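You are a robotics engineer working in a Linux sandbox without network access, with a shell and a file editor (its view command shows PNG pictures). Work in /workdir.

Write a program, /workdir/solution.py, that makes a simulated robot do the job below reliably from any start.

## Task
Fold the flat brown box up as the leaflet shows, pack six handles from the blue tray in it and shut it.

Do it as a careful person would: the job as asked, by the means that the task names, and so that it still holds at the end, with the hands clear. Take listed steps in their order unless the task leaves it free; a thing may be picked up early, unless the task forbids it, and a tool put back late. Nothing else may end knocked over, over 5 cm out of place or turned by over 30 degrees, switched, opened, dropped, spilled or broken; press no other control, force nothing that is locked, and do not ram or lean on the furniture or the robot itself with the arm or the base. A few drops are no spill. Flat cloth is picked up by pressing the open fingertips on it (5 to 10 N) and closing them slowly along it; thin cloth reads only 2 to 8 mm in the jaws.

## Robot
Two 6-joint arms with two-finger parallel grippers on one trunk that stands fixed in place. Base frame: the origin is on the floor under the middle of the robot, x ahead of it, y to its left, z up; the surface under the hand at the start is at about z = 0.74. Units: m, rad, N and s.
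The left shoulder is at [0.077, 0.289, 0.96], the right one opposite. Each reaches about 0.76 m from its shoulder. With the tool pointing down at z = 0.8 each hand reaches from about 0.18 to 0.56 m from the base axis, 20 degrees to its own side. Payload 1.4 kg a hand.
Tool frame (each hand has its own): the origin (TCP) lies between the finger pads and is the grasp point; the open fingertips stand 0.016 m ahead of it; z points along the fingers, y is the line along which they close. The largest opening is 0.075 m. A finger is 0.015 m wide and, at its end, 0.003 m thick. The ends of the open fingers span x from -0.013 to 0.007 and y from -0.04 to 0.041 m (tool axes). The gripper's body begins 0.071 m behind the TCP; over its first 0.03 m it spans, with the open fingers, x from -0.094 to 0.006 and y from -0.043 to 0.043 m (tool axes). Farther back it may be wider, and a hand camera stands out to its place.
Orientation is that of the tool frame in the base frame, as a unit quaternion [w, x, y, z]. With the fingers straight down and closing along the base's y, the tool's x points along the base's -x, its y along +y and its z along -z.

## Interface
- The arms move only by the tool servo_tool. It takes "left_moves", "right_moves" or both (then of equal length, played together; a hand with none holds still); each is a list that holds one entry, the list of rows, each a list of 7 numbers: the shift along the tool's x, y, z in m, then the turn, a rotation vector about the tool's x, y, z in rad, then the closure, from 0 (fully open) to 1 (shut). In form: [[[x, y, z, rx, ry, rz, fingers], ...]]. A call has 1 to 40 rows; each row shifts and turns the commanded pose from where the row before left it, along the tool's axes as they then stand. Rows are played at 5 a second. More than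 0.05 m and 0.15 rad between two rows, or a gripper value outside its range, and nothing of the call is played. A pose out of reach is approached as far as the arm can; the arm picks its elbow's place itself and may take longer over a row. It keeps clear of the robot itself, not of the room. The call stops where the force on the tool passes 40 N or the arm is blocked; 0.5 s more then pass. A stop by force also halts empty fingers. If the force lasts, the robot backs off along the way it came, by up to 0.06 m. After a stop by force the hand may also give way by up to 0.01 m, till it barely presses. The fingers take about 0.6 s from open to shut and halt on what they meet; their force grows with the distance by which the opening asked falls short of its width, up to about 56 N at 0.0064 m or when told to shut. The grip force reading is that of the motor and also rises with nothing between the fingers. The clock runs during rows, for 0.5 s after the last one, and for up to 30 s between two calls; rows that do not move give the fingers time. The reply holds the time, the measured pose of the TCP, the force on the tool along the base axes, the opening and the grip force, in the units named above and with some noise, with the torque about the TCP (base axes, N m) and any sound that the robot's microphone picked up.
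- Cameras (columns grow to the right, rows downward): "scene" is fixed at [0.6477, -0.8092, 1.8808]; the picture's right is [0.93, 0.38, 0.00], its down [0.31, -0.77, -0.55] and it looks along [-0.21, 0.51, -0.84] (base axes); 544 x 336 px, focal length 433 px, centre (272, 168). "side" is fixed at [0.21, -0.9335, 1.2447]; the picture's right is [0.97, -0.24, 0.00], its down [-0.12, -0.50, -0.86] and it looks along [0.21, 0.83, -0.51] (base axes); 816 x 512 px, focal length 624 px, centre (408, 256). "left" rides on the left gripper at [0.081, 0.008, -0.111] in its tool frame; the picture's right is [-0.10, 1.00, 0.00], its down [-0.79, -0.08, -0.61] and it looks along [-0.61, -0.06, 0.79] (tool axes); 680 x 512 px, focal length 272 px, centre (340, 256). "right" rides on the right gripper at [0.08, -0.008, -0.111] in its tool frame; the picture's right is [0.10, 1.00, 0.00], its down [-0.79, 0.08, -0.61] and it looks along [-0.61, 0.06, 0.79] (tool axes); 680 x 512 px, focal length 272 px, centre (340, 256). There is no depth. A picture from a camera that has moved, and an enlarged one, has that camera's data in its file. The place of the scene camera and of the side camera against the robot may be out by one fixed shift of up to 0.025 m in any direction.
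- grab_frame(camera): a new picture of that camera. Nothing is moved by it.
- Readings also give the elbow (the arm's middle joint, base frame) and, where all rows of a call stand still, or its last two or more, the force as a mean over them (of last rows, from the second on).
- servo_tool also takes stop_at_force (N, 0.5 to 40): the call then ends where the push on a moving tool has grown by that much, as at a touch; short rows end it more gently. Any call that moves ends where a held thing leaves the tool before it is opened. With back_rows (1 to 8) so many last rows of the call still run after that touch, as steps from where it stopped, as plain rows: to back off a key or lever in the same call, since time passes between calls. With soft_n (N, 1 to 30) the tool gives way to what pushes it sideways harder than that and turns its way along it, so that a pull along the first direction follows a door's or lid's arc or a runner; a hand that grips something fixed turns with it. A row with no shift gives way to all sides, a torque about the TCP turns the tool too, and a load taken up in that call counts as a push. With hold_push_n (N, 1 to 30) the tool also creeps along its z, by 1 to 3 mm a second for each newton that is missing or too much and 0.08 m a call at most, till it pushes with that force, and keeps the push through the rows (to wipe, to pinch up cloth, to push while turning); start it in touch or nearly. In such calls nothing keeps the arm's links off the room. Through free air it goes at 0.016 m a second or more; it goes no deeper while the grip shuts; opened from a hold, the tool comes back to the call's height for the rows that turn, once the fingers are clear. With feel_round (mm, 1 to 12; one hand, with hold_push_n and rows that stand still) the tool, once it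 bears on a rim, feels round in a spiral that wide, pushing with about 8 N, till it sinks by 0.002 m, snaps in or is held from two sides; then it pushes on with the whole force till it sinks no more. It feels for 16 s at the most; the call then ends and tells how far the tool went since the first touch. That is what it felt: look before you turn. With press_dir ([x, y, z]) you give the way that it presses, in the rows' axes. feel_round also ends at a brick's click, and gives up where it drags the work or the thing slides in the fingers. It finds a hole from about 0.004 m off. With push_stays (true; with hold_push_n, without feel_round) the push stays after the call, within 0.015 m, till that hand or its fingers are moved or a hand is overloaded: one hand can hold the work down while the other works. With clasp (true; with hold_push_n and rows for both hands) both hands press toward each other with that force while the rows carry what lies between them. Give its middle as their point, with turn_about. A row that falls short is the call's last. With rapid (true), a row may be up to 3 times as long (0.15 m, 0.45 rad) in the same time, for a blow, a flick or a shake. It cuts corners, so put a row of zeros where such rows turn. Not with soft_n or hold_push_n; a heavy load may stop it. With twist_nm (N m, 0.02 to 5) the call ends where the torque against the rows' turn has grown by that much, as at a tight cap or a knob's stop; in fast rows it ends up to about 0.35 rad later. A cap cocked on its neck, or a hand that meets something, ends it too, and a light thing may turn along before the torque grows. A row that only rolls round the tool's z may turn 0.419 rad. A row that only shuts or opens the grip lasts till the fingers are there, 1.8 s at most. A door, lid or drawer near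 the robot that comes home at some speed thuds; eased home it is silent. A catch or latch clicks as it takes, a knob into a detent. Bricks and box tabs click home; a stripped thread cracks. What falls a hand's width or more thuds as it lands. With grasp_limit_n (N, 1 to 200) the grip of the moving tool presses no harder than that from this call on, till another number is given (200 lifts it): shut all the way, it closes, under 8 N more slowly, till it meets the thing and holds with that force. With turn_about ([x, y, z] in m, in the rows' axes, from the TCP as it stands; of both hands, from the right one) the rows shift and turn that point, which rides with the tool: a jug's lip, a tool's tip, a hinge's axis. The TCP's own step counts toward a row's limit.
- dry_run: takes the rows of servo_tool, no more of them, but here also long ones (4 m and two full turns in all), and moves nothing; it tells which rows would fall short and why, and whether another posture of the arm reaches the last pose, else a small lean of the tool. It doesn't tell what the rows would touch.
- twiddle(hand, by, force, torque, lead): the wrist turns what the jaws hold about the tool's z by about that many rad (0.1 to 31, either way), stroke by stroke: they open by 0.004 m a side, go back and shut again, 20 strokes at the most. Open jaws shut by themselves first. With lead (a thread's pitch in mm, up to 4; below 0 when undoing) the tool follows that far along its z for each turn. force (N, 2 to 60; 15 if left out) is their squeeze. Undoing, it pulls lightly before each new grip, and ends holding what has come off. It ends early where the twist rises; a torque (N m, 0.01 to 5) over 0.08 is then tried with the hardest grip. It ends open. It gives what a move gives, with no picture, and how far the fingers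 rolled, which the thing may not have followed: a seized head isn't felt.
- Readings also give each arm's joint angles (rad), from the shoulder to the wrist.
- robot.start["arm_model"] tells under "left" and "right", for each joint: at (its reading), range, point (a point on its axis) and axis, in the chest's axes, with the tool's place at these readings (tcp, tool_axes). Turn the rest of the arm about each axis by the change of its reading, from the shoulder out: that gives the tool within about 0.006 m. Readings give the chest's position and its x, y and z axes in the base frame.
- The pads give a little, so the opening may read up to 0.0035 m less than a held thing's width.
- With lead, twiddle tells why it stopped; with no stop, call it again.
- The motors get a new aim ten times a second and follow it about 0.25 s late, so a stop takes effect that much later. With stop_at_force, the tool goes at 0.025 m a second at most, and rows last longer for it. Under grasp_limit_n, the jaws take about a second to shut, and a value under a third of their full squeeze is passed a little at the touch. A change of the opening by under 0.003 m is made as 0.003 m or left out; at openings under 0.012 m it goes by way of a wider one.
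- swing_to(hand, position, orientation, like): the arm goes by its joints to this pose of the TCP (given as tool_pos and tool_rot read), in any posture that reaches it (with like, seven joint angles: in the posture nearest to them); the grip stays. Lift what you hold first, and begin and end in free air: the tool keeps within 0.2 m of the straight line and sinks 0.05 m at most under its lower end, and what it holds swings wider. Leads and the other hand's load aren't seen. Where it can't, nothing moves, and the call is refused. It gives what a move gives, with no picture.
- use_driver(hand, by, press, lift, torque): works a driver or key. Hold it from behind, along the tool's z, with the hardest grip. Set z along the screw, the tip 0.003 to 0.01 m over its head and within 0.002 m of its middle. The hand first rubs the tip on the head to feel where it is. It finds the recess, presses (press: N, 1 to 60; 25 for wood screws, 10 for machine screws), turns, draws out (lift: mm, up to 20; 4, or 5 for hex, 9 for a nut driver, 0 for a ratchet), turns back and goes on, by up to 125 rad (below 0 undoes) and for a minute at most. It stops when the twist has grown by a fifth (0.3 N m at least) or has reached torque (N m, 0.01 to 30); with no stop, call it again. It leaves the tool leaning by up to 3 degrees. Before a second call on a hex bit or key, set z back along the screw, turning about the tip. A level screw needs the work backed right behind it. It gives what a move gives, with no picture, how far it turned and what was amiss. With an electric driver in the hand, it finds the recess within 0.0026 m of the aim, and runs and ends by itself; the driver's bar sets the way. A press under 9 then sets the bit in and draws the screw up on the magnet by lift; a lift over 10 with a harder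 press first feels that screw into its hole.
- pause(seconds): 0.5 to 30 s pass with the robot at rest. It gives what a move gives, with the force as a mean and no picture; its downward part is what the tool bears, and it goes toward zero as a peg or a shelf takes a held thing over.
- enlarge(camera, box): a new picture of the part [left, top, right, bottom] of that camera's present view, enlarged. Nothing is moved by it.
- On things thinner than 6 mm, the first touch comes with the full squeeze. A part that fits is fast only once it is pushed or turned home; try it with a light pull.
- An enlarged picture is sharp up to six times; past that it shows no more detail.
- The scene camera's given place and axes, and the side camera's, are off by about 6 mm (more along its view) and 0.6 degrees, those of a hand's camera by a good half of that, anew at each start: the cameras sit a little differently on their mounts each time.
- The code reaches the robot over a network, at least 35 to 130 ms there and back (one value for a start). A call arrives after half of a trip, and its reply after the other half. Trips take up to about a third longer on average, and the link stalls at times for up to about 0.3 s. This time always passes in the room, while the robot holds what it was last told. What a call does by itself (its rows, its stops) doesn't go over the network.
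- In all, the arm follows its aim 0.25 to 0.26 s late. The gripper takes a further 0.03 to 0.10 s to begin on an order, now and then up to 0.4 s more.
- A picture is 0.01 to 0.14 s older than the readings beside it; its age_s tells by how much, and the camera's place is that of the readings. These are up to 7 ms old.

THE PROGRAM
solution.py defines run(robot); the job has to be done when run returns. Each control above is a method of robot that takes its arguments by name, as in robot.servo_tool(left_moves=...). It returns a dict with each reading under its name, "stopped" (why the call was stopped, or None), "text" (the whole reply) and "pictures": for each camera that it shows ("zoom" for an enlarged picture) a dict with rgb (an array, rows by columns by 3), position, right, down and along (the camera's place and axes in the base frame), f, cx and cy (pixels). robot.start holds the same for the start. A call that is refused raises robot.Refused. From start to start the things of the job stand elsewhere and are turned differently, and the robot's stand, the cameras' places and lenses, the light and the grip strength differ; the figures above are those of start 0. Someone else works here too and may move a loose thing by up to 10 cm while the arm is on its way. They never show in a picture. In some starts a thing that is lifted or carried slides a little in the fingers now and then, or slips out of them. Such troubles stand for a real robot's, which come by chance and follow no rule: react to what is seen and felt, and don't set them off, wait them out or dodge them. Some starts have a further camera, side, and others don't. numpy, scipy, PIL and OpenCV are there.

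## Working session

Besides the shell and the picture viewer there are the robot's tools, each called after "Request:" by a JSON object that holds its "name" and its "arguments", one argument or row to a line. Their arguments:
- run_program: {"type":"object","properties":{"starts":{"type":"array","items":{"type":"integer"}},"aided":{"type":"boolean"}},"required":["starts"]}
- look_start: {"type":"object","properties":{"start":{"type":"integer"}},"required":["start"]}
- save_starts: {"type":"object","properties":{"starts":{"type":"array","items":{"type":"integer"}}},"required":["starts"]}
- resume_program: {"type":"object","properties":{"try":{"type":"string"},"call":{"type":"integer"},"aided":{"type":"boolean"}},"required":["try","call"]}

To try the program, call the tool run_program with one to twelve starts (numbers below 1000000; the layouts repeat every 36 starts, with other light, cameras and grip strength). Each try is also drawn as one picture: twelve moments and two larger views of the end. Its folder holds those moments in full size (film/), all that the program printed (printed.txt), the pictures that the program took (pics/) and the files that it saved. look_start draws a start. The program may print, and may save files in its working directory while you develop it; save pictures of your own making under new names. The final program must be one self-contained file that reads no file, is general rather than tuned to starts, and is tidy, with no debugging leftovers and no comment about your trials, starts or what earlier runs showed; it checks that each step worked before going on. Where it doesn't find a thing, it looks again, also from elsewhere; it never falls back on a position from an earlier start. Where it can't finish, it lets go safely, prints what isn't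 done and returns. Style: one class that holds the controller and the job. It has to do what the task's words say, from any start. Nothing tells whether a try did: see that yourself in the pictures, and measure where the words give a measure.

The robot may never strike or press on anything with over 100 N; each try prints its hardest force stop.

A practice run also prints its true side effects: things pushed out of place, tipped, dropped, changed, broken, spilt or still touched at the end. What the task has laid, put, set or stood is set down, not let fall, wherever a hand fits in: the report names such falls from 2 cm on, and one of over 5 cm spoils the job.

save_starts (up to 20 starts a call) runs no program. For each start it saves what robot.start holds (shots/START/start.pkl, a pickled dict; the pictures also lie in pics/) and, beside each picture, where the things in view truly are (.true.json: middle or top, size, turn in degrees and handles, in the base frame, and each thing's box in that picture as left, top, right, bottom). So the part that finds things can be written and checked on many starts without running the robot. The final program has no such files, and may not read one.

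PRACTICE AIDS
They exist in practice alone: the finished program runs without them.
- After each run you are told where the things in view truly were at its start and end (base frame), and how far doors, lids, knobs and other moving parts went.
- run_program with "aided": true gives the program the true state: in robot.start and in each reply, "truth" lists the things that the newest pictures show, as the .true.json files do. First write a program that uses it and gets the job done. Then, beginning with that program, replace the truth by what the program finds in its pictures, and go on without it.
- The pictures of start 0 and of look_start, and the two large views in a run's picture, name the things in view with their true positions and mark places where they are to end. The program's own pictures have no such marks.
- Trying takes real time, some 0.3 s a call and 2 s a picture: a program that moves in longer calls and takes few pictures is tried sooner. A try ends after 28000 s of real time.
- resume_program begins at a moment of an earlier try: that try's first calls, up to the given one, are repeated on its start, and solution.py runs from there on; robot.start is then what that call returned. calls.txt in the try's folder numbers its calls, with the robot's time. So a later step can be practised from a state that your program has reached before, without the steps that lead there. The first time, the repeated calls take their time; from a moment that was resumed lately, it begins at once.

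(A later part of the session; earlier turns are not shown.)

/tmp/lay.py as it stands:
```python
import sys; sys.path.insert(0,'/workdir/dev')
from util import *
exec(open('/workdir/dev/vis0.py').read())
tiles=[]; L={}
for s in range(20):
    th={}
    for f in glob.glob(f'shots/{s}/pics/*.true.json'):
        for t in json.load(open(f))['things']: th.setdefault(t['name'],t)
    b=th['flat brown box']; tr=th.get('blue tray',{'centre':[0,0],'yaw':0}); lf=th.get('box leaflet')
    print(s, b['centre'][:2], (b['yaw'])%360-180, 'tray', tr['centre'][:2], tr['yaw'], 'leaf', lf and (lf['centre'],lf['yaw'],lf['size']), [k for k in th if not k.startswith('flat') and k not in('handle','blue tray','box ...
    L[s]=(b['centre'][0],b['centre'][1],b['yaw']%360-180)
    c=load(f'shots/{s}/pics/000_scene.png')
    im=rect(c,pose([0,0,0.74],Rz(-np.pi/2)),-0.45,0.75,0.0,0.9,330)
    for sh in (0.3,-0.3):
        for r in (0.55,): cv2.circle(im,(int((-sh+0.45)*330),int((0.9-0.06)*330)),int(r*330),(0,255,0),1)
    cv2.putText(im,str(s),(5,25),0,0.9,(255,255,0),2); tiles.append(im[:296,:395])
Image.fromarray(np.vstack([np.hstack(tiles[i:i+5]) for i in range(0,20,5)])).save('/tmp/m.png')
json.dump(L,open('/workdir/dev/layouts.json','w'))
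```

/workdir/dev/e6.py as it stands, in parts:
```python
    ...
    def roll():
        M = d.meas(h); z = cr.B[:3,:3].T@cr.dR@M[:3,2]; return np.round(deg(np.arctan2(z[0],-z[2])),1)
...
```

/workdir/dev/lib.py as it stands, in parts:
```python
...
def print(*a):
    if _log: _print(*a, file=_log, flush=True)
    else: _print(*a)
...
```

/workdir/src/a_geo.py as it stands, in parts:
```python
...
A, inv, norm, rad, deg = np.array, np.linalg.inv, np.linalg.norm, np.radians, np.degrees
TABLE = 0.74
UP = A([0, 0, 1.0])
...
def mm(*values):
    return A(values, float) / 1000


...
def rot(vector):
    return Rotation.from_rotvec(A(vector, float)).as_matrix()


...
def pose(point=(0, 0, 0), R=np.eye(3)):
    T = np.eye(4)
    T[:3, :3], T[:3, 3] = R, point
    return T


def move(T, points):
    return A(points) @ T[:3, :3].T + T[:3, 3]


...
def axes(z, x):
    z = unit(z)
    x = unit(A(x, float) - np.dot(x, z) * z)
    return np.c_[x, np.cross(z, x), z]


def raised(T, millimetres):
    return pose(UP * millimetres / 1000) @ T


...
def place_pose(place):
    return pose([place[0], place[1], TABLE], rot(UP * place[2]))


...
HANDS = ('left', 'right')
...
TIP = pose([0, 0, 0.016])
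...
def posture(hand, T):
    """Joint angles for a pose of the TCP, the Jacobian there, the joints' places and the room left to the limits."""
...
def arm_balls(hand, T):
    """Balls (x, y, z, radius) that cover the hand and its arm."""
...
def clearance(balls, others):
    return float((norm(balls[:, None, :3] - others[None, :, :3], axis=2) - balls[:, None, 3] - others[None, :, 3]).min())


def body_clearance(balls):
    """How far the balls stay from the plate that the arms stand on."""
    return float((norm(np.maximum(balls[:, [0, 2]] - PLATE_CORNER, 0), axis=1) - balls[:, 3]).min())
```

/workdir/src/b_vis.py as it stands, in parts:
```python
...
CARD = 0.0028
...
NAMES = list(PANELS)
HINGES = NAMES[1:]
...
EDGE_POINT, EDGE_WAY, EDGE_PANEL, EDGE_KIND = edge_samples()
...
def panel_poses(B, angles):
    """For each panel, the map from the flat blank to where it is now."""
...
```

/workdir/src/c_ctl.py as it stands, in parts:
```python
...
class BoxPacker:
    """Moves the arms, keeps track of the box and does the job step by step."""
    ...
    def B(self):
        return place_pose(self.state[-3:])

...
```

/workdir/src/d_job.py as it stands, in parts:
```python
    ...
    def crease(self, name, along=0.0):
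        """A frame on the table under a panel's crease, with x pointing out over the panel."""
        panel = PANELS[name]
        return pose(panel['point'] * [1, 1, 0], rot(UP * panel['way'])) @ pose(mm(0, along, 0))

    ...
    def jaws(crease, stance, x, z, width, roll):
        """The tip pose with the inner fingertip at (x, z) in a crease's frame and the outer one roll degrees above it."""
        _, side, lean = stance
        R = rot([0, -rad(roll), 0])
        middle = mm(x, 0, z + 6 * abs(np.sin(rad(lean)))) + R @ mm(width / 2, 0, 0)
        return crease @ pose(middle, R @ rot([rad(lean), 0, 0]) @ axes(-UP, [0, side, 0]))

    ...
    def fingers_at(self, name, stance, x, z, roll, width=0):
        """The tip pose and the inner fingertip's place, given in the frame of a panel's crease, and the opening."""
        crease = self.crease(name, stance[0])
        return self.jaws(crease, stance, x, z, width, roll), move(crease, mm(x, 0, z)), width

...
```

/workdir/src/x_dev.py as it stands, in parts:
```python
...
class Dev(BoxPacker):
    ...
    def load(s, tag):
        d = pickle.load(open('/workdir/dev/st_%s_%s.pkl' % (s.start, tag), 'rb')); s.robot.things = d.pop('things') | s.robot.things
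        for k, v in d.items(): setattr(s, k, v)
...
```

View /tmp/m.png

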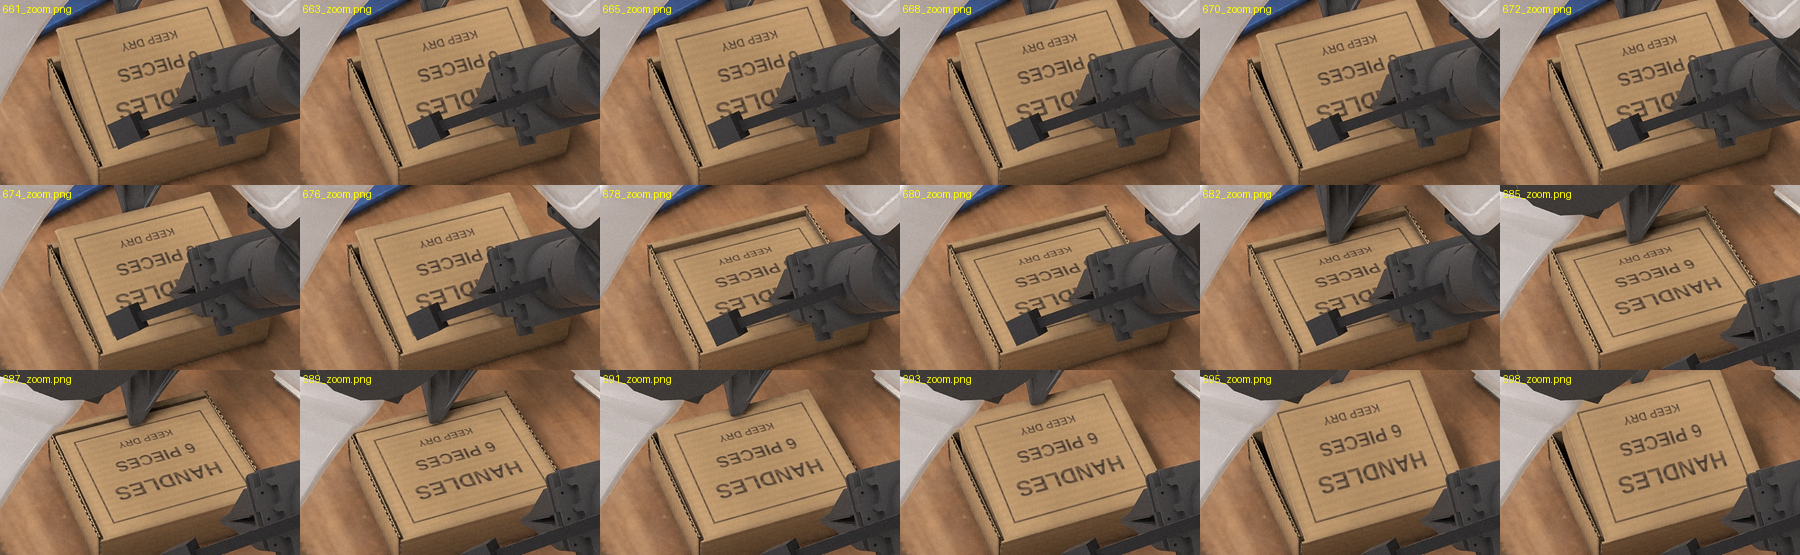

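```bash
cd /workdir; cat dev/lay.py | head -40; python3 - <<'E'
import pickle,numpy as np,json
L=pickle.load(open('dev/lay.pkl','rb'))
print(type(L)); k=list(L)[0] if isinstance(L,dict) else 0; print(L[k])
print(open('dev/layouts.json').read()[:600])
E
cat dev/top.py | head -30; cat dev/reach2.py | head -50
```

```text
import json,glob,pickle
exec(open('/workdir/src/a_geo.py').read()); exec(open('/workdir/src/b_vis.py').read())
L={}
for i in range(20):
    th={}; H=[]
    for f in glob.glob('/workdir/shots/%d/pics/*.true.json'%i):
        d=json.load(open(f)); d=d if isinstance(d,list) else d.get('things',d)
        for t in d:
            th[t['name']]=t
            if t['name']=='handle' and not any(norm(A(t['centre'])-h[:3])<0.01 for h in map(A,H)): H.append(t['centre']+[t['yaw']])
    b=th['flat brown box']; t=th.get('blue tray') or dict(centre=list(np.round(A(H)[:,:2].mean(0),3)),yaw=round(np.median(A(H)[:,3])),size=[.16,.26])
    place=A([b['centre'][0],b['centre'][1],rad(b['yaw']%360-180)])
    P=move(place_pose(place),np.vstack([p['corners'] for p in PANELS.values()]))
    tray=move(place_pose([*t['centre'][:2],rad(t['yaw'])]),A([[a*t['size'][0]/2,c*t['size'][1]/2,0] for a,c in((1,1),(-1,1),(-1,-1),(1,-1))]))
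    L[i]=dict(place=place,tray=tray,H=A(H),xmin=P[:,0].min(),xmax=P[:,0].max(),trayc=t['centre'][:2]+[t['yaw']])
    if __name__=='__main__': print(i,np.round(place[:2],3),round(deg(place[2])),'x %.3f..%.3f'%(P[:,0].min(),P[:,0].max()),'tray',t['centre'][:2],t['yaw'],'xmin %.3f'%tray[:,0].min(),'gap v %.0f'%(1000*move(inv(place_pose(place)),tray)[:,1].min()),len(H),'hx %.2f..%.2f hy %.2f..%.2f'%(A(H)[:,0].min(),A(H)[:,0].max(),A(H)[:,1].min(),A(H)[:,1].max()), sorted(set(th)-{k for k in th if 'box' in k or k in('handle','blue tray')}))
pickle.dump(L,open('/workdir/dev/lay.pkl','wb'))
<class 'dict'>
{'place': array([ 0.385, -0.231,  0.   ]), 'tray': array([[ 0.37598945,  0.193445  ,  0.74      ],
       [ 0.30837053,  0.04843575,  0.74      ],
       [ 0.54401055, -0.061445  ,  0.74      ],
       [ 0.61162947,  0.08356425,  0.74      ]]), 'H': array([[ 3.68e-01,  7.00e-02,  7.57e-01,  7.30e+01],
       [ 3.99e-01,  1.35e-01,  7.57e-01,  6.30e+01],
       [ 4.45e-01,  3.40e-02,  7.57e-01,  6.20e+01],
       [ 4.76e-01,  9.90e-02,  7.57e-01,  7.00e+01],
       [ 5.53e-01,  6.30e-02,  7.57e-01,  5.90e+01],
       [ 5.22e-01, -2.00e-03,  7.57e-01,  6.90e+01]]), 'xmin': np.float64(0.2506), 'xmax': np.float64(0.5194000000000001), 'trayc': [0.46, 0.066, 65.0]}
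{"0": [0.385, -0.231, 0.0], "1": [0.52, -0.174, -9.0], "2": [0.499, -0.175, -13.0], "3": [0.418, -0.295, 0.0], "4": [0.368, -0.062, -18.0], "5": [0.43, -0.17, 0.0], "6": [0.475, -0.174, 19.0], "7": [0.405, -0.168, 13.0], "8": [0.441, -0.203, -14.0], "9": [0.412, -0.144, -23.0], "10": [0.405, -0.232, -9.0], "11": [0.354, -0.103, 3.0], "12": [0.395, -0.096, 4.0], "13": [0.506, -0.15, -13.0], "14": [0.506, -0.101, -3.0], "15": [0.403, -0.123, 8.0], "16": [0.447, -0.228, -13.0], "17": [0.473, -0.205, 3.0], "18": [0.377, -0.239, 3.0], "19": [0.409, -0.238, 22.0]}
import pickle,sys
exec(open('/workdir/src/a_geo.py').read()); exec(open('/workdir/src/b_vis.py').read())
L=pickle.load(open('/workdir/dev/lay.pkl','rb'))
ims=[]
for i in range(20):
    s=pickle.load(open('/workdir/shots/%d/start.pkl'%i,'rb')); c=s['pictures']['scene']
    xs=np.arange(0.85,0.15,-0.002); ys=np.arange(0.45,-0.7,-0.002)
    X,Y=np.meshgrid(xs,ys,indexing='ij'); uv=pixels(c,camera_pose(c),np.stack([X,Y,0*X+TABLE],-1)).astype(np.float32)
    im=cv2.remap(c['rgb'],uv[...,0]-.5,uv[...,1]-.5,cv2.INTER_LINEAR).copy()
    for x,col in ((L[i]['place'][0]-0.13,(0,255,0)),(L[i]['place'][0]+0.2,(255,0,0))):
        r=int((0.85-x)/0.002); im[r,::3]=col
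    cv2.putText(im,str(i),(5,25),0,0.9,(255,255,0),2); ims.append(cv2.resize(im,None,fx=.8,fy=.8,interpolation=cv2.INTER_AREA))
cv2.imwrite('/tmp/m.png',np.vstack([np.hstack(ims[k:k+4]) for k in range(0,20,4)])[...,::-1])
import pickle,sys
exec(open('/workdir/src/a_geo.py').read()); exec(open('/workdir/src/b_vis.py').read())
L=pickle.load(open('/workdir/dev/lay.pkl','rb'))
def jaws(along,side,lean,x,z,width,roll):
    crease=pose(mm(0,76.5,0),rot(UP*np.pi/2))@pose(mm(0,along,0))
    R = rot([0, -rad(roll), 0]); middle = mm(x, 0, z) + R @ mm(width / 2, 0, 0)
    return crease @ pose(middle, R @ rot([rad(lean), 0, 0]) @ axes(-UP, [0, side, 0]))
KEY=[(87,7,0,-42),(-15,73,40,-36),(-31,40,38,-22),(-28,16,30,0),(-8,15,10,0)]
def gap(place,tray):
    P=np.vstack([np.linspace(a,b,30) for a,b in zip(tray,np.roll(tray,-1,0))]); Q=move(inv(place_pose(place)),P)
    Q=Q[abs(Q[:,0])<0.1]; return Q[:,1].min() if len(Q) else 1
for i,l in L.items():
    out=[]
    for hand,dx,leans in (('left',-0.045,(0,)),('left',-0.045,(-15,15)),('left',-0.045,(-28,28)),('left',-0.08,(-15,15)),('right',-0.045,(0,-15,15))):
        best=(-9,)
        for yaw in range(-20,31,10):
            p=A([l['place'][0]+dx,0.0,rad(yaw)])
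            while gap(p,l['tray'])<0.195: p[1]-=0.005
            while hand=='right' and p[1]>-0.25: p[1]-=0.005
            B=place_pose(p)
            for along in (0,20):
                for side in (1,-1):
                    for lean in leans:
                        Ts=[B@jaws(along,side,lean,*k)@inv(TIP) for k in KEY]
                        r=min(posture(hand,T)['room'] for T in Ts)
                        if r>best[0] and min(body_clearance(arm_balls(hand,T)) for T in Ts)>0: best=(r,yaw,lean,side,p[1])
        out.append('%5.2f y%3d l%3d s%2d %.2f'%best if len(best)>1 else '-')
    print('%2d'%i,' | '.join(out))
```

```bash
cd /workdir; python3 dev/lay.py | cut -c1-130; python3 dev/top.py
```

```text
0 [ 0.385 -0.231] 0 x 0.251..0.519 tray [0.46, 0.066] 65.0 xmin 0.308 gap v 170 6 hx 0.37..0.55 hy -0.00..0.14 []
1 [ 0.52  -0.174] -9 x 0.362..0.668 tray [np.float64(0.533), np.float64(0.149)] 96 xmin 0.395 gap v 210 6 hx 0.45..0.62 hy 0.10..0
2 [ 0.499 -0.175] -13 x 0.326..0.653 tray [np.float64(0.494), np.float64(0.112)] -73 xmin 0.346 gap v 144 6 hx 0.40..0.59 hy 0.05.
3 [ 0.418 -0.295] 0 x 0.284..0.552 tray [np.float64(0.436), np.float64(0.078)] -167 xmin 0.329 gap v 228 6 hx 0.38..0.49 hy -0.01.
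4 [ 0.368 -0.062] -18 x 0.178..0.528 tray [0.473, 0.252] -86.0 xmin 0.338 gap v 208 6 hx 0.39..0.56 hy 0.21..0.29 []
5 [ 0.43 -0.17] 0 x 0.296..0.564 tray [np.float64(0.424), np.float64(0.144)] -77 xmin 0.279 gap v 207 6 hx 0.33..0.51 hy 0.09..0.2
6 [ 0.475 -0.174] 19 x 0.313..0.669 tray [np.float64(0.576), np.float64(0.113)] -85 xmin 0.440 gap v 129 6 hx 0.49..0.66 hy 0.07..
7 [ 0.405 -0.168] 13 x 0.251..0.578 tray [0.463, 0.102] 84.0 xmin 0.325 gap v 132 6 hx 0.38..0.55 hy 0.06..0.15 []
8 [ 0.441 -0.203] -14 x 0.265..0.596 tray [np.float64(0.441), np.float64(0.108)] 112 xmin 0.290 gap v 161 6 hx 0.35..0.53 hy 0.04.
9 [ 0.412 -0.144] -23 x 0.205..0.578 tray [np.float64(0.475), np.float64(0.202)] -87 xmin 0.341 gap v 214 6 hx 0.39..0.56 hy 0.16.
10 [ 0.405 -0.232] -9 x 0.247..0.553 tray [0.517, 0.026] 83.0 xmin 0.378 gap v 188 6 hx 0.43..0.61 hy -0.02..0.07 []
11 [ 0.354 -0.103] 3 x 0.216..0.492 tray [np.float64(0.415), np.float64(0.195)] -113 xmin 0.264 gap v 166 6 hx 0.32..0.51 hy 0.13.
12 [ 0.395 -0.096] 4 x 0.255..0.534 tray [0.492, 0.187] -93.0 xmin 0.358 gap v 180 6 hx 0.41..0.58 hy 0.15..0.23 []
13 [ 0.506 -0.15 ] -13 x 0.333..0.660 tray [0.565, 0.143] -82.0 xmin 0.425 gap v 177 6 hx 0.48..0.66 hy 0.10..0.19 []
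14 [ 0.506 -0.101] -3 x 0.368..0.644 tray [np.float64(0.585), np.float64(0.224)] -100 xmin 0.443 gap v 233 6 hx 0.49..0.68 hy 0.17
15 [ 0.403 -0.123] 8 x 0.257..0.557 tray [0.442, 0.165] -106.0 xmin 0.295 gap v 154 6 hx 0.35..0.53 hy 0.11..0.22 []
16 [ 0.447 -0.228] -13 x 0.274..0.601 tray [0.461, 0.097] -94.0 xmin 0.326 gap v 220 6 hx 0.37..0.55 hy 0.06..0.14 []
17 [ 0.473 -0.205] 3 x 0.335..0.611 tray [np.float64(0.581), np.float64(0.114)] -82 xmin 0.441 gap v 222 6 hx 0.49..0.67 hy 0.07..
18 [ 0.377 -0.239] 3 x 0.239..0.515 tray [0.396, 0.103] -85.0 xmin 0.260 gap v 256 6 hx 0.31..0.48 hy 0.06..0.15 []
19 [ 0.409 -0.238] 22 x 0.244..0.612 tray [0.484, 0.107] 77.0 xmin 0.339 gap v 152 6 hx 0.39..0.57 hy 0.05..0.16 []
```

View /tmp/m.png

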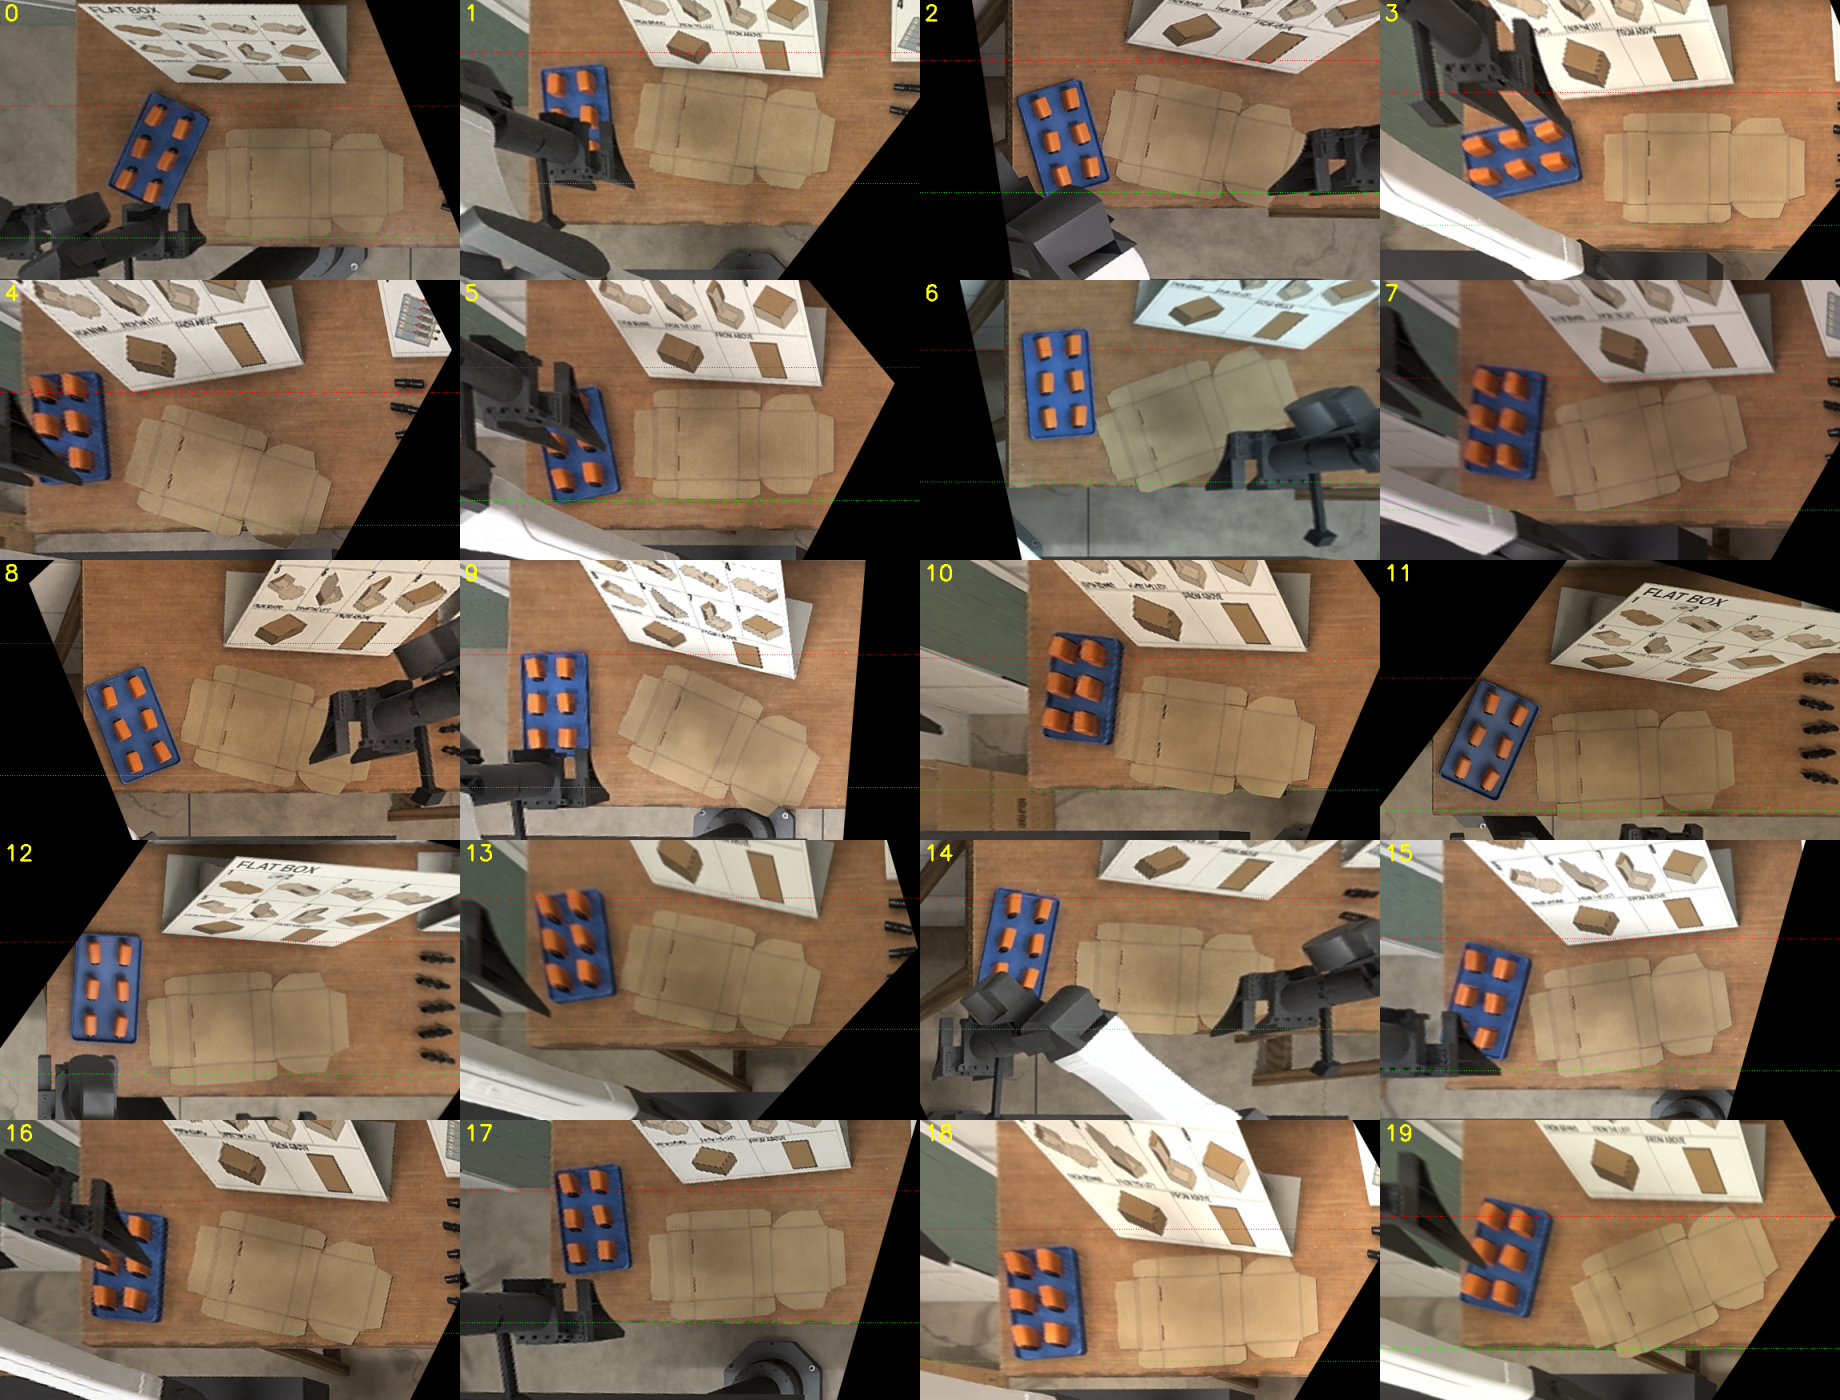

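```bash
cd /workdir; cat > dev/feas.py <<'E'
import sys
exec(open('/workdir/src/a_geo.py').read()); exec(open('/workdir/src/b_vis.py').read())
exec(open('/workdir/src/c_ctl.py').read()+open('/workdir/src/d_job.py').read())
d=BoxPacker.__new__(BoxPacker); d.angles={n:0. for n in HINGES}
def best(hand,B,sets):
    r=-1
    for tips in sets:
        Ts=[B@t@inv(TIP) for t in tips]
        room=min(posture(hand,T)['room'] for T in Ts)
        if room>r and min(body_clearance(arm_balls(hand,T)) for T in Ts)>0: r=room
    return r
def stroke(name,L,spots,leans=(0,-10,10,-20,20)):
    return [[d.jaws(d.crease(name,s[0]),s,-i,z,w,r) for i,z,w,r in ((18,30,72,-2),(18,3,72,-2),(L,3,75,10),(L,3,55,35),(L,3,30,32))] for s in itertools.product(spots,(1,-1),leans)]
def ear(side,end):
    name,wall='%s %s ear'%(side,end),side+' side'; k,e=(1 if side=='far' else -1),(1 if end=='front' else -1)
    def g(a,lean):
        M=panel_poses(np.eye(4),dict(d.angles,**{wall:88,name:a}))[name]
        return pose(move(M,mm(k*108.5,e*111,1.4)),M[:3,:3]@axes([-k,0,0],[0,k*e,0])@rot([0,rad(lean),0]))
    return [[raised(g(0,l),45)]+[g(a,l) for a in np.linspace(0,155,5)] for l in (0,-12,12,-24,24)]
F=lambda name,keys,leans,spots=(0,): [[d.fingers_at(name,s,*k)[0] for k in keys] for s in itertools.product(spots,(1,-1),leans)]
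ops={'far':('right',stroke('far side',48,(0,-40,40))),'near':('right',stroke('near side',48,(0,-40,40))),
 'ffe':('right',ear('far','front')),'nfe':('right',ear('near','front')),'fbe':('right',ear('far','back')),'nbe':('right',ear('near','back')),
 'fw':('right',stroke('far wing',39,(0,-15,15))),'nw':('right',stroke('near wing',39,(0,-15,15))),'flap':('right',stroke('flap',38,(0,-30,30))),
 'lid':('right',F('back',((207,8,-42),(85,110,-62),(55,30,-62),(2,42,-42),(-45,52,-42)),(0,-12,12))),
 'Lraise':('left',F('front',((115,8,-42),(87,7,-42),(0,73,-36)),(0,-12,12))),
 'Lroll':('left',F('front',((-15,73,-36,40),(-31,40,-22,38),(-28,16,0,30),(-8,15,0,10)),(0,-12,12,-22,22))),
 'Ltuck':('left',F('front',((20,56,-20),(-12,56,-20),(-5,53,-42)),(0,-12,12,-22,22))),
 'holdfar':('right',F('far side',((0,21,0),(0,66,0)),(0,-8,8),(0,-30,30))),'holdnear':('right',F('near side',((0,21,0),(0,66,0)),(0,-8,8),(0,-30,30)))}
xs=(0.33,0.355,0.38,0.41,0.44,0.475,0.52); ys=(-0.04,-0.08,-0.12,-0.16,-0.2,-0.25,-0.3)
yaw=rad(float(sys.argv[1])); names=sys.argv[2].split(',') if len(sys.argv)>2 else list(ops)
for k in range(0,len(names),5):
    print('      '+''.join('%-24s'%n for n in names[k:k+5]))
    for x in xs[::-1]:
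        print('%.3f '%x+' | '.join(''.join('%3d'%np.clip(best(ops[n][0],place_pose([x,y,yaw]),ops[n][1])*100,-9,99) for y in ys) for n in names[k:k+5]))
E
python3 dev/feas.py 0 & python3 dev/feas.py -20 far,near > /tmp/a;  python3 dev/feas.py 20 far,near >>/tmp/a; wait; cat /tmp/a
```

```text
      far                     near                    ffe                     nfe                     fbe                     
0.520  -9 -9 -9 -9 -9 -9 -9 |  -9 -9 -9 -9 -9 -9 -9 |  -9 -9 -9 -9 -9 -9 -9 |  16 30 41 49 59 71 78 |  -9 -9 -9 -9 -9 -9 -9
0.475   0  4  6  6  6  4  2 |  10 11 11 11  9  6  0 |  -9 -9 -9 -9 -9  0  7 |  20 27 36 55 65 73 83 |  -8  5 11 10 10 11  7
0.440  21 30 34 34 34 32 30 |  12 19 24 24 24 20 15 |  -9 -9 -9  4 14 24 34 |  14 32 41 51 62 77 83 |  16 30 39 37 37 38 34
0.410  29 39 47 51 54 54 53 |  26 27 32 32 32 30 25 |  -9 -8 -1  5 12 23 33 |  19 27 37 47 59 75 79 |  37 50 53 49 49 44 33
0.380  51 62 62 62 61 62 63 |  39 39 39 40 40 40 34 |  -9 -9 -4  7 17 29 35 |  14 24 41 51 60 69 73 |  46 50 59 57 56 44 35
0.355  68 68 68 67 61 62 60 |  48 48 48 47 41 39 38 |  -9 -9 -1  6 15 28 40 |  10 28 40 52 62 63 65 |  49 57 60 62 57 46 40
0.330  72 72 71 63 63 62 61 |  -9 -9 -9 -9 -9 -9 -9 |  -9 -9 -4  4 13 26 40 |  13 23 35 49 55 53 59 |  46 55 65 68 57 54 40
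      nbe                     fw                      nw                      flap                    lid                     
0.520  20 31 42 52 63 68 78 |  -9 -9 -9 -9 -9 -9 -9 |  -9 -9 -9 -9 -9 -9 -9 |  87 90 93 94 81 61 39 |  38 23  6 -9 -9 -9 -9
0.475  23 36 43 53 65 80 83 |   7  6  6  7  9  9  7 |   6  2  2  6 10 12 13 |  88 90 93 97 96 91 66 |  44 44 35 15 -8 -9 -9
0.440  25 38 53 59 67 83 83 |  35 34 34 35 37 37 29 |  20 16 16 20 24 26 18 |  90 90 93 97 95 94 87 |  44 44 44 27  5 -9 -9
0.410  22 37 53 66 69 72 79 |  57 57 57 57 56 51 41 |  30 26 26 30 34 35 29 |  90 90 92 95 94 94 87 |  46 44 44 30  9 -9 -9
0.380  27 36 50 54 60 71 73 |  63 65 65 63 64 66 64 |  39 35 35 39 42 39 40 |  90 90 91 93 90 88 87 |  46 44 45 31 12 -9 -9
0.355  30 39 43 51 57 62 65 |  63 63 63 63 65 66 68 |  39 41 41 39 40 47 49 |  90 90 91 91 90 87 83 |  46 44 45 32 14 -6 -9
0.330  27 30 34 42 52 62 59 |  64 61 61 64 64 66 73 |  42 42 42 42 43 47 53 |  83 89 90 87 83 80 82 |  46 44 46 32 15 -3 -9
      Lraise                  Lroll                   Ltuck                   holdfar                 holdnear                
0.520  57 48 37 23  8 -9 -9 |  35 16 -3 -9 -9 -9 -9 |  66 52 35 17 -2 -9 -9 |  -9 -9 -9 -9 -9 -9 -9 |  61 66 69 71 72 72 68
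0.475  83 82 69 54 37 14 -9 |  64 43 22  0 -9 -9 -9 |  98 82 64 44 23 -4 -7 |   3 10 16 19 20 20 19 |  72 76 78 80 80 78 75
0.440  84 87 91 78 60 35  7 |  85 64 41 17 -7 -6 -9 |  97 99 86 65 42 13 -2 |  15 23 31 39 47 47 46 |  78 82 84 85 85 81 80
0.410  84 88 92 97 79 52 24 |  89 81 57 32  6 -1 -9 |  97 95 99 81 58 27  2 |  21 35 47 54 56 56 57 |  83 87 87 88 84 80 76
0.380  81 81 83 88 96 69 39 |  92 85 71 45 19  4 -9 |  89 96 95 97 73 41  7 |  42 56 60 63 64 64 63 |  87 88 89 82 80 75 64
0.355  80 81 84 87 85 82 51 |  84 85 83 56 29  9 -9 |  87 90 95 92 84 51 17 |  58 64 67 69 70 70 67 |  90 89 85 83 78 66 55
0.330  80 82 84 88 92 88 63 |  77 82 77 66 38 13 -9 |  88 92 93 97 95 61 26 |  65 70 73 74 75 75 71 |  90 91 82 77 73 58 46
      far                     near                    
0.520  -9 -1  6 15 14  5 -7 |   0  8  8  6 11 11  2
0.475  16 24 29 31 31 37 26 |  35 36 33 29 25 27 20
0.440  43 51 56 59 59 55 51 |  53 51 47 43 37 33 31
0.410  65 74 68 69 66 61 60 |  65 62 58 53 48 42 40
0.380  78 78 71 75 66 69 63 |  75 71 66 63 58 50 44
0.355  85 76 78 74 71 64 64 |  83 78 74 62 53 48 44
0.330  81 82 79 74 67 65 61 |  84 82 67 61 59 48 44
      far                     near                    
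0.520  -9 -9 -9 -9 -9 -9 -7 |  -9 -9 -9 -9 -9 -9  2
0.475  -9 -9 -9 -9 -2 12 26 |  -9 -9 -9 -9  1 12 20
0.440  -9 -7  1 10 23 38 51 |  -7  0  3  5 14 25 31
0.410   3 14 24 33 45 56 60 |   9 13 16 17 24 34 40
0.380  26 37 47 55 60 62 63 |  22 25 27 28 32 40 44
0.355  44 52 59 61 62 63 64 |  29 31 35 36 38 39 44
0.330  56 60 62 63 60 62 61 |  35 39 40 39 39 41 44
```

```bash
cd /workdir; cat > dev/feas2.py <<'E'
import sys,pickle
exec(open('/workdir/src/a_geo.py').read()); exec(open('/workdir/src/b_vis.py').read())
L=pickle.load(open('/workdir/dev/lay.pkl','rb'))
ang={n:90. for n in HINGES}|dict(back=38,lid=10,flap=58)
def gap(place,tray):
    P=np.vstack([np.linspace(a,b,30) for a,b in zip(tray,np.roll(tray,-1,0))]); Q=move(inv(place_pose(place)),P)
    Q=Q[abs(Q[:,0])<0.1]; return Q[:,1].min() if len(Q) else 1
def tool(x,y,heading,flip,pitch):
    return pose([x,y,TABLE+0.018],rot(UP*heading)@rot([0,-rad(pitch),0])@axes(-UP,[-flip,0,0]))@pose([0,0,-0.008])
slots={'v':[(u,v,90) for v in (-32,26) for u in (46,0,-46)],'u':[(u,v,0) for v in (-42,-2,38) for u in (32,-32)]}
for i,l in L.items():
    if i%2!=int(sys.argv[1]): continue
    p=A([max(l['place'][0]-0.045,min(l['place'][0],0.40)),-0.04,0])
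    while gap(p,l['tray'])<0.11: p[1]-=0.005
    B=place_pose(p); P=panel_poses(B,ang)
    card=np.vstack([move(P[n],EDGE_POINT[EDGE_PANEL==k]) for k,n in enumerate(NAMES)]); card=np.c_[card,np.full(len(card),CARD/2)][card[:,2]>TABLE+0.03]
    out=[]
    for kind in 'vu':
        res=[]
        H=sorted(l['H'],key=lambda h:h[0])
        for h,(u,v,a) in zip(H,slots[kind]):
            best=(-9,)
            for hand in HANDS:
              for turn in (0,np.pi):
                for flip in (1,-1):
                  for pitch in (0,12,24,35):
                    hd=rad((h[3]+90+90)%180-90)
                    if abs(hd)>1.0 and False: pass
                    for h0 in (hd,hd+np.pi):
                        T0=tool(h[0],h[1],h0,flip,pitch); r0=posture(hand,T0)['room']
                        if r0<best[0]: continue
                        T1=tool(*move(B,mm(u,v,0))[:2],rad(a)+turn,flip,pitch); r=min(r0,posture(hand,T1)['room'],posture(hand,raised(T0,60))['room'],posture(hand,raised(T1,60))['room'],0.3)-pitch/1000
                        if r<=best[0]: continue
                        b0,b1=arm_balls(hand,T0),arm_balls(hand,T1)
                        low=(b0[6:,2]-b0[6:,3]).min()-TABLE
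                        if low>0.033 and clearance(np.vstack([b0,b1]),card)>0.0: best=(r,hand[0],pitch,flip)
            res.append('%3d%s%2d%s'%(best[0]*100,best[1],best[2],'+-'[best[3]<0]) if len(best)>1 else '   none')
        out.append(' '.join(res))
    print('%2d %.2f %.2f'%(i,p[0],p[1]),' | '.join(out),flush=True)
E
python3 dev/feas2.py 0 > /tmp/a & python3 dev/feas2.py 1 > /tmp/b; wait; sort -n /tmp/a /tmp/b
```

```text
 0 0.39 -0.15  28r12+  26l35+  26l35+  26l35+  26l35+  27l24+ |  28r12+   4l35+  26r35+  26l35+  26l35+  27l24+
 1 0.48 -0.05  -9l35+  26r35+  26l35+  12l35+  26l35+  23l35+ |   3l35+  26l35+  26l35+  27l24+  26l35+  23l35+
 2 0.45 -0.12  26r35+  27r24+  26l35+  26r35+  26l35+  26l35+ |  26r35+  27r24+   1l35+  26l35+  26l35+  26l35+
 3 0.40 -0.18  26r35+  27r24+  30r 0+   6l35+  26l35+  26l35+ |  26r35+  27r24+  30r 0+   3l35+  12r35+  26l35+
 4 0.37 -0.04  27l24+  28l12+  28l12+  28l12+  27l24+  27l24+ |  27l24+  28l12+  28l12+  30l 0+  27l24+  27l24+
 5 0.40 -0.07  26l35+  28r12+  27l24+  27l24+  28l12+  28l12+ |  26r35+  28r12+  27l24+  28l12+  27l24+  28l12+
 6 0.43 -0.09   4l35+  26l35+  27l24+  26l35+   3l35+ -14l35+ |   3l35+  26l35+  26l35+  26l35+   3l35+ -14l35+
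 7 0.40 -0.10  28r12+  26l35+  27l24+  26l35+  27l24+  27l24+ |  28r12+  26l35+  26l35+  27l24+  27l24+  27l24+
 8 0.40 -0.13  27r24+  28r12+  26l35+  26l35+  27l24+  27l24+ |  27r24+  28r12+  26r35+  26l35+  26l35+  27l24+
 9 0.40 -0.04  26l35+  27l24+  28l12+  27l24+  27l24+  27l24+ |  26l35+  28l12+  27l24+  28l12+  27l24+  27l24+
10 0.40 -0.17  28r12+  26r35+  26l35+  13l35+   6r35+  22l35+ |  28r12+  26r35+  26r35+  14l35+   6r35+  22l35+
11 0.35 -0.04  27l24+  28l12+  28l12+  28l12+  28l12+  28l12+ |  27l24+  28l12+  28l12+  30l 0+  28l12+  28l12+
12 0.40 -0.04  26l35+  27l24+  28l12+  27l24+  27l24+  27l24+ |  26l24+  28l12+  27l24+  29l 0+  27l24+  27l24+
13 0.46 -0.06  -4l35+  25l35+  27l24+  18l35+  19l35+   0l35+ |   4l35+  26l35+  26l35+  26l35+  19l35+   0l35+
14 0.46 -0.04   5l35+  26l35+  27l24+  26l35+  12l35+  10l35+ |  19l35+  26l35+  26l35+  27l24+  12l35+  10l35+
15 0.40 -0.04  26l35+  27l24+  28l12+  27l24+  28l12+  28l12+ |  26l35+  27l24+  27l24+  28l12+  28l12+  28l12+
16 0.40 -0.10  28r12+  26l35+  27l24+  26l35+  27l24+  27l24+ |  28r12+  26l35+  26l35+  27l24+  27l24+  27l24+
17 0.43 -0.10   2l35+  26l35+  27l24+  26l35+   0l35+ -19l35+ |   0l35+  26l35+  26l35+  26l35+   0l35+ -19l35+
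18 0.38 -0.10  27r24+  30r 0+  27l24+  27l24+  28l12+  28l12+ |  27r24+  30r 0+  26l35+  27l24+  27l24+  28l12+
19 0.40 -0.09  27r24+  26l35+  27l24+  26l35+  26l35+  27l24+ |  27r24+  26l35+  26l35+  27l24+  26l35+  27l24+
```

```bash
cd /workdir; cat > dev/feas3.py <<'E'
import sys,pickle
exec(open('/workdir/src/a_geo.py').read()); exec(open('/workdir/src/b_vis.py').read())
L=pickle.load(open('/workdir/dev/lay.pkl','rb'))
def tool(x,y,heading,flip,pitch,off,roll=0):
    return pose([x,y,TABLE+0.018],rot(UP*heading))@pose([-off,0,0],rot([rad(roll),0,0])@rot([0,-rad(pitch),0])@axes(-UP,[-flip,0,0]))@pose([0,0,-0.008])
for i in (6,17,13,14,10,1):
  for h in sorted(L[i]['H'],key=lambda h:-h[0])[:2]:
    hd=rad((h[3]+90+90)%180-90); out=[]
    for flip,pitch,off,dy in ((1,35,0,0),(1,35,.01,15),(1,45,.01,0),(1,45,.01,15),(-1,15,.01,0),(-1,25,.01,0),(-1,25,.01,15)):
        c=[(posture(hand,T)['room'],hand[0],(arm_balls(hand,T)[6:,2]-arm_balls(hand,T)[6:,3]).min()-TABLE) for hand in HANDS for s in (1,-1) for T in [tool(h[0],h[1],hd+s*rad(dy),flip,pitch,off)]]
        r=max(c); out.append('%4d%s z%2d'%(r[0]*100,r[1],r[2]*1000))
    print(i,np.round(h[:2],2),round(deg(hd)),' |'.join(out))
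E
python3 dev/feas3.py; grep -h -A12 '"handle"' shots/5/pics/000_scene.true.json | head -40; python3 -c "
import json;d=json.load(open('/workdir/shots/5/pics/000_scene.true.json'));d=d if isinstance(d,list) else d['things']
print([t for t in d if t['name']=='handle'][0])"
```

```text
6 [0.66 0.08] 2   -5l z47 |   8l z47 |  30l z25 |  39l z25 | -64r z38 | -49r z22 | -35l z22
6 [0.66 0.16] 12   12l z47 |  27l z47 |  47l z25 |  58l z25 | -57l z38 | -57l z22 | -26l z22
17 [0.67 0.09] 5  -10l z47 |   4l z47 |  25l z25 |  34l z25 | -60l z38 | -55r z22 | -30l z22
17 [0.66 0.16] 15    9l z47 |  25l z47 |  43l z25 |  55l z25 | -52l z38 | -52l z22 | -21l z22
13 [0.66 0.12] 6    9l z47 |  23l z47 |  44l z25 |  53l z25 | -62l z38 | -52r z22 | -32l z22
13 [0.64 0.19] 16   29l z47 |  44l z47 |  63l z25 |  74l z25 | -54l z38 | -54l z22 | -24l z22
14 [0.68 0.24] -3   19l z47 |  25l z47 |  58l z25 |  55l z25 |-103l z38 |-103l z22 | -74l z22
14 [0.66 0.17] -13   21l z47 |  26l z47 |  60l z25 |  56l z25 |-106l z38 |-106l z22 | -76l z22
10 [0.61 0.05] -13   32l z47 |  41l z47 |  70l z25 |  72l z25 | -30r z38 | -17r z22 | -41r z22
10 [ 0.6  -0.02] -3   15r z47 |  32r z47 |  48r z25 |  62r z25 | -47r z38 | -47r z22 | -16r z22
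1 [0.62 0.12] 9   33l z47 |  48l z47 |  67l z25 |  78l z25 | -53r z38 | -54r z22 | -23l z22
1 [0.61 0.19] -1   60l z47 |  69l z47 |  99l z25 | 100l z25 | -88l z38 | -78r z22 | -57r z22
{"time_s": 0.0, "things": [{"name": "flat brown box", "centre": [0.43, -0.17, 0.741], "size": [0.173, 0.153, 0.003], "yaw": 180.0, "tilt": 0, "foot_top_z": [0.74, 0.743], "box": [264, 143, 371, 221]}, {"name": "handle", "centre": [0.514, 0.126, 0.757], "size": [0.028, 0.052, 0.028], "yaw": -80.0, "tilt": 2, "foot_top_z": [0.742, 0.772], "box": [280, 83, 295, 94]}, {"name": "flat brown box inside", "top": [0.43, -0.172, 0.743], "size": [0.146, 0.116], "yaw": 180.0}, {"name": "handle", "centre": [0.333, 0.162, 0.757], "size": [0.028, 0.052, 0.028], "yaw": -74.0, "tilt": 2, "foot_top_z": [0.742, 0.772], "box": [203, 89, 225, 108]}, {"name": "handle", "centre": [0.499, 0.197, 0.757], "size": [0.028, 0.052, 0.028], "yaw": -70.0, "tilt": 2, "foot_top_z": [0.742, 0.772]}, {"name": "handle", "centre": [0.416, 0.179, 0.757], "size": [0.028, 0.052, 0.028], "yaw": -81.0, "tilt": 2, "foot_top_z": [0.742, 0.772], "box": [231, 79, 252, 94]}, {"name": "handle", "centre": [0.431, 0.109, 0.757], "size": [0.028, 0.052, 0.028], "yaw": -73.0, "tilt": 2, "foot_top_z": [0.742, 0.772], "box": [248, 94, 255, 108]}, {"name": "handle", "centre": [0.348, 0.091, 0.757], "size": [0.028, 0.052, 0.028], "yaw": -84.0, "tilt": 2, "foot_top_z": [0.742, 0.772], "box": [219, 104, 242, 122]}, {"name": "flat brown box right front ear", "centre": [0.32, -0.067, 0.741], "handles": [[0.324, -0.044, 0.741]], "moves": "turns", "axis": [1.0, 0.0, 0.0], "pivot": [0.319, -0.096, 0.741], "now": -0.0, "shut_open": [90.0, 0.0], "box": [238, 153, 263, 177]}, {"name": "flat brown box right side", "centre": [0.319, -0.17, 0.741], "moves": "turns",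 "axis": [0.0, 1.0, 0.0], "pivot": [0.344, -0.17, 0.741], "now": 0.0, "shut_open": [90.0, 0.0], "box": [244, 170, 298, 229]}, {"name": "flat brown box front wall", "centre": [0.43, -0.069, 0.741], "moves": "turns", "axis": [1.0, 0.0, 0.0], "pivot": [0.43, -0.093, 0.741], "now": -0.0, "shut_open": [90.0, 0.0], "box": [254, 130, 331, 169]}, {"name": "flat brown box wall top", "centre": [0.43, -0.042, 0.741], "moves": "turns", "axis": [1.0, 0.0, 0.0], "pivot": [0.43, -0.045, 0.741], "now": -0.0, "shut_open": [90.0, 0.0], "box": [254, 130, 319, 154]}, {"name": "flat brown box inner wall", "centre": [0.43, -0.015, 0.741], "handles": [[0.43, 0.001, 0.741]], "moves": "turns", "axis": [1.0, 0.0, 0.0], "pivot": [0.43, -0.038, 0.741], "now": 0.0, "shut_open": [90.0, 0.0], "box": [247, 118, 318, 152]}, {"name": "flat brown box right back ear", "centre": [0.319, -0.27, 0.741], "handles": [[0.324, -0.29, 0.741]], "moves": "turns", "axis": [-1.0, 0.0, 0.0], "pivot": [0.319, -0.243, 0.741], "now": 0.0, "shut_open": [90.0, 0.0], "box": [278, 220, 311, 248]}, {"name": "flat brown box back wall", "centre": [0.43, -0.271, 0.741], "moves": "turns", "axis": [-1.0, 0.0, 0.0], "pivot": [0.43, -0.246, 0.741], "now": -0.0, "shut_open": [90.0, 0.0], "box": [299, 189, 386, 239]}, {"name": "flat brown box left front ear", "centre": [0.541, -0.068, 0.741], "handles": [[0.531, -0.045, 0.741]], "moves": "turns", "axis": [1.0, 0.0, 0.0], "pivot": [0.541, -0.097, 0.741], "now": -0.0, "shut_open": [90.0, 0.0], "box": [320, 124, 349, 144]}]}
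{'name': 'handle', 'centre': [0.514, 0.126, 0.757], 'size': [0.028, 0.052, 0.028], 'yaw': -80.0, 'tilt': 2, 'foot_top_z': [0.742, 0.772], 'box': [280, 83, 295, 94]}
```

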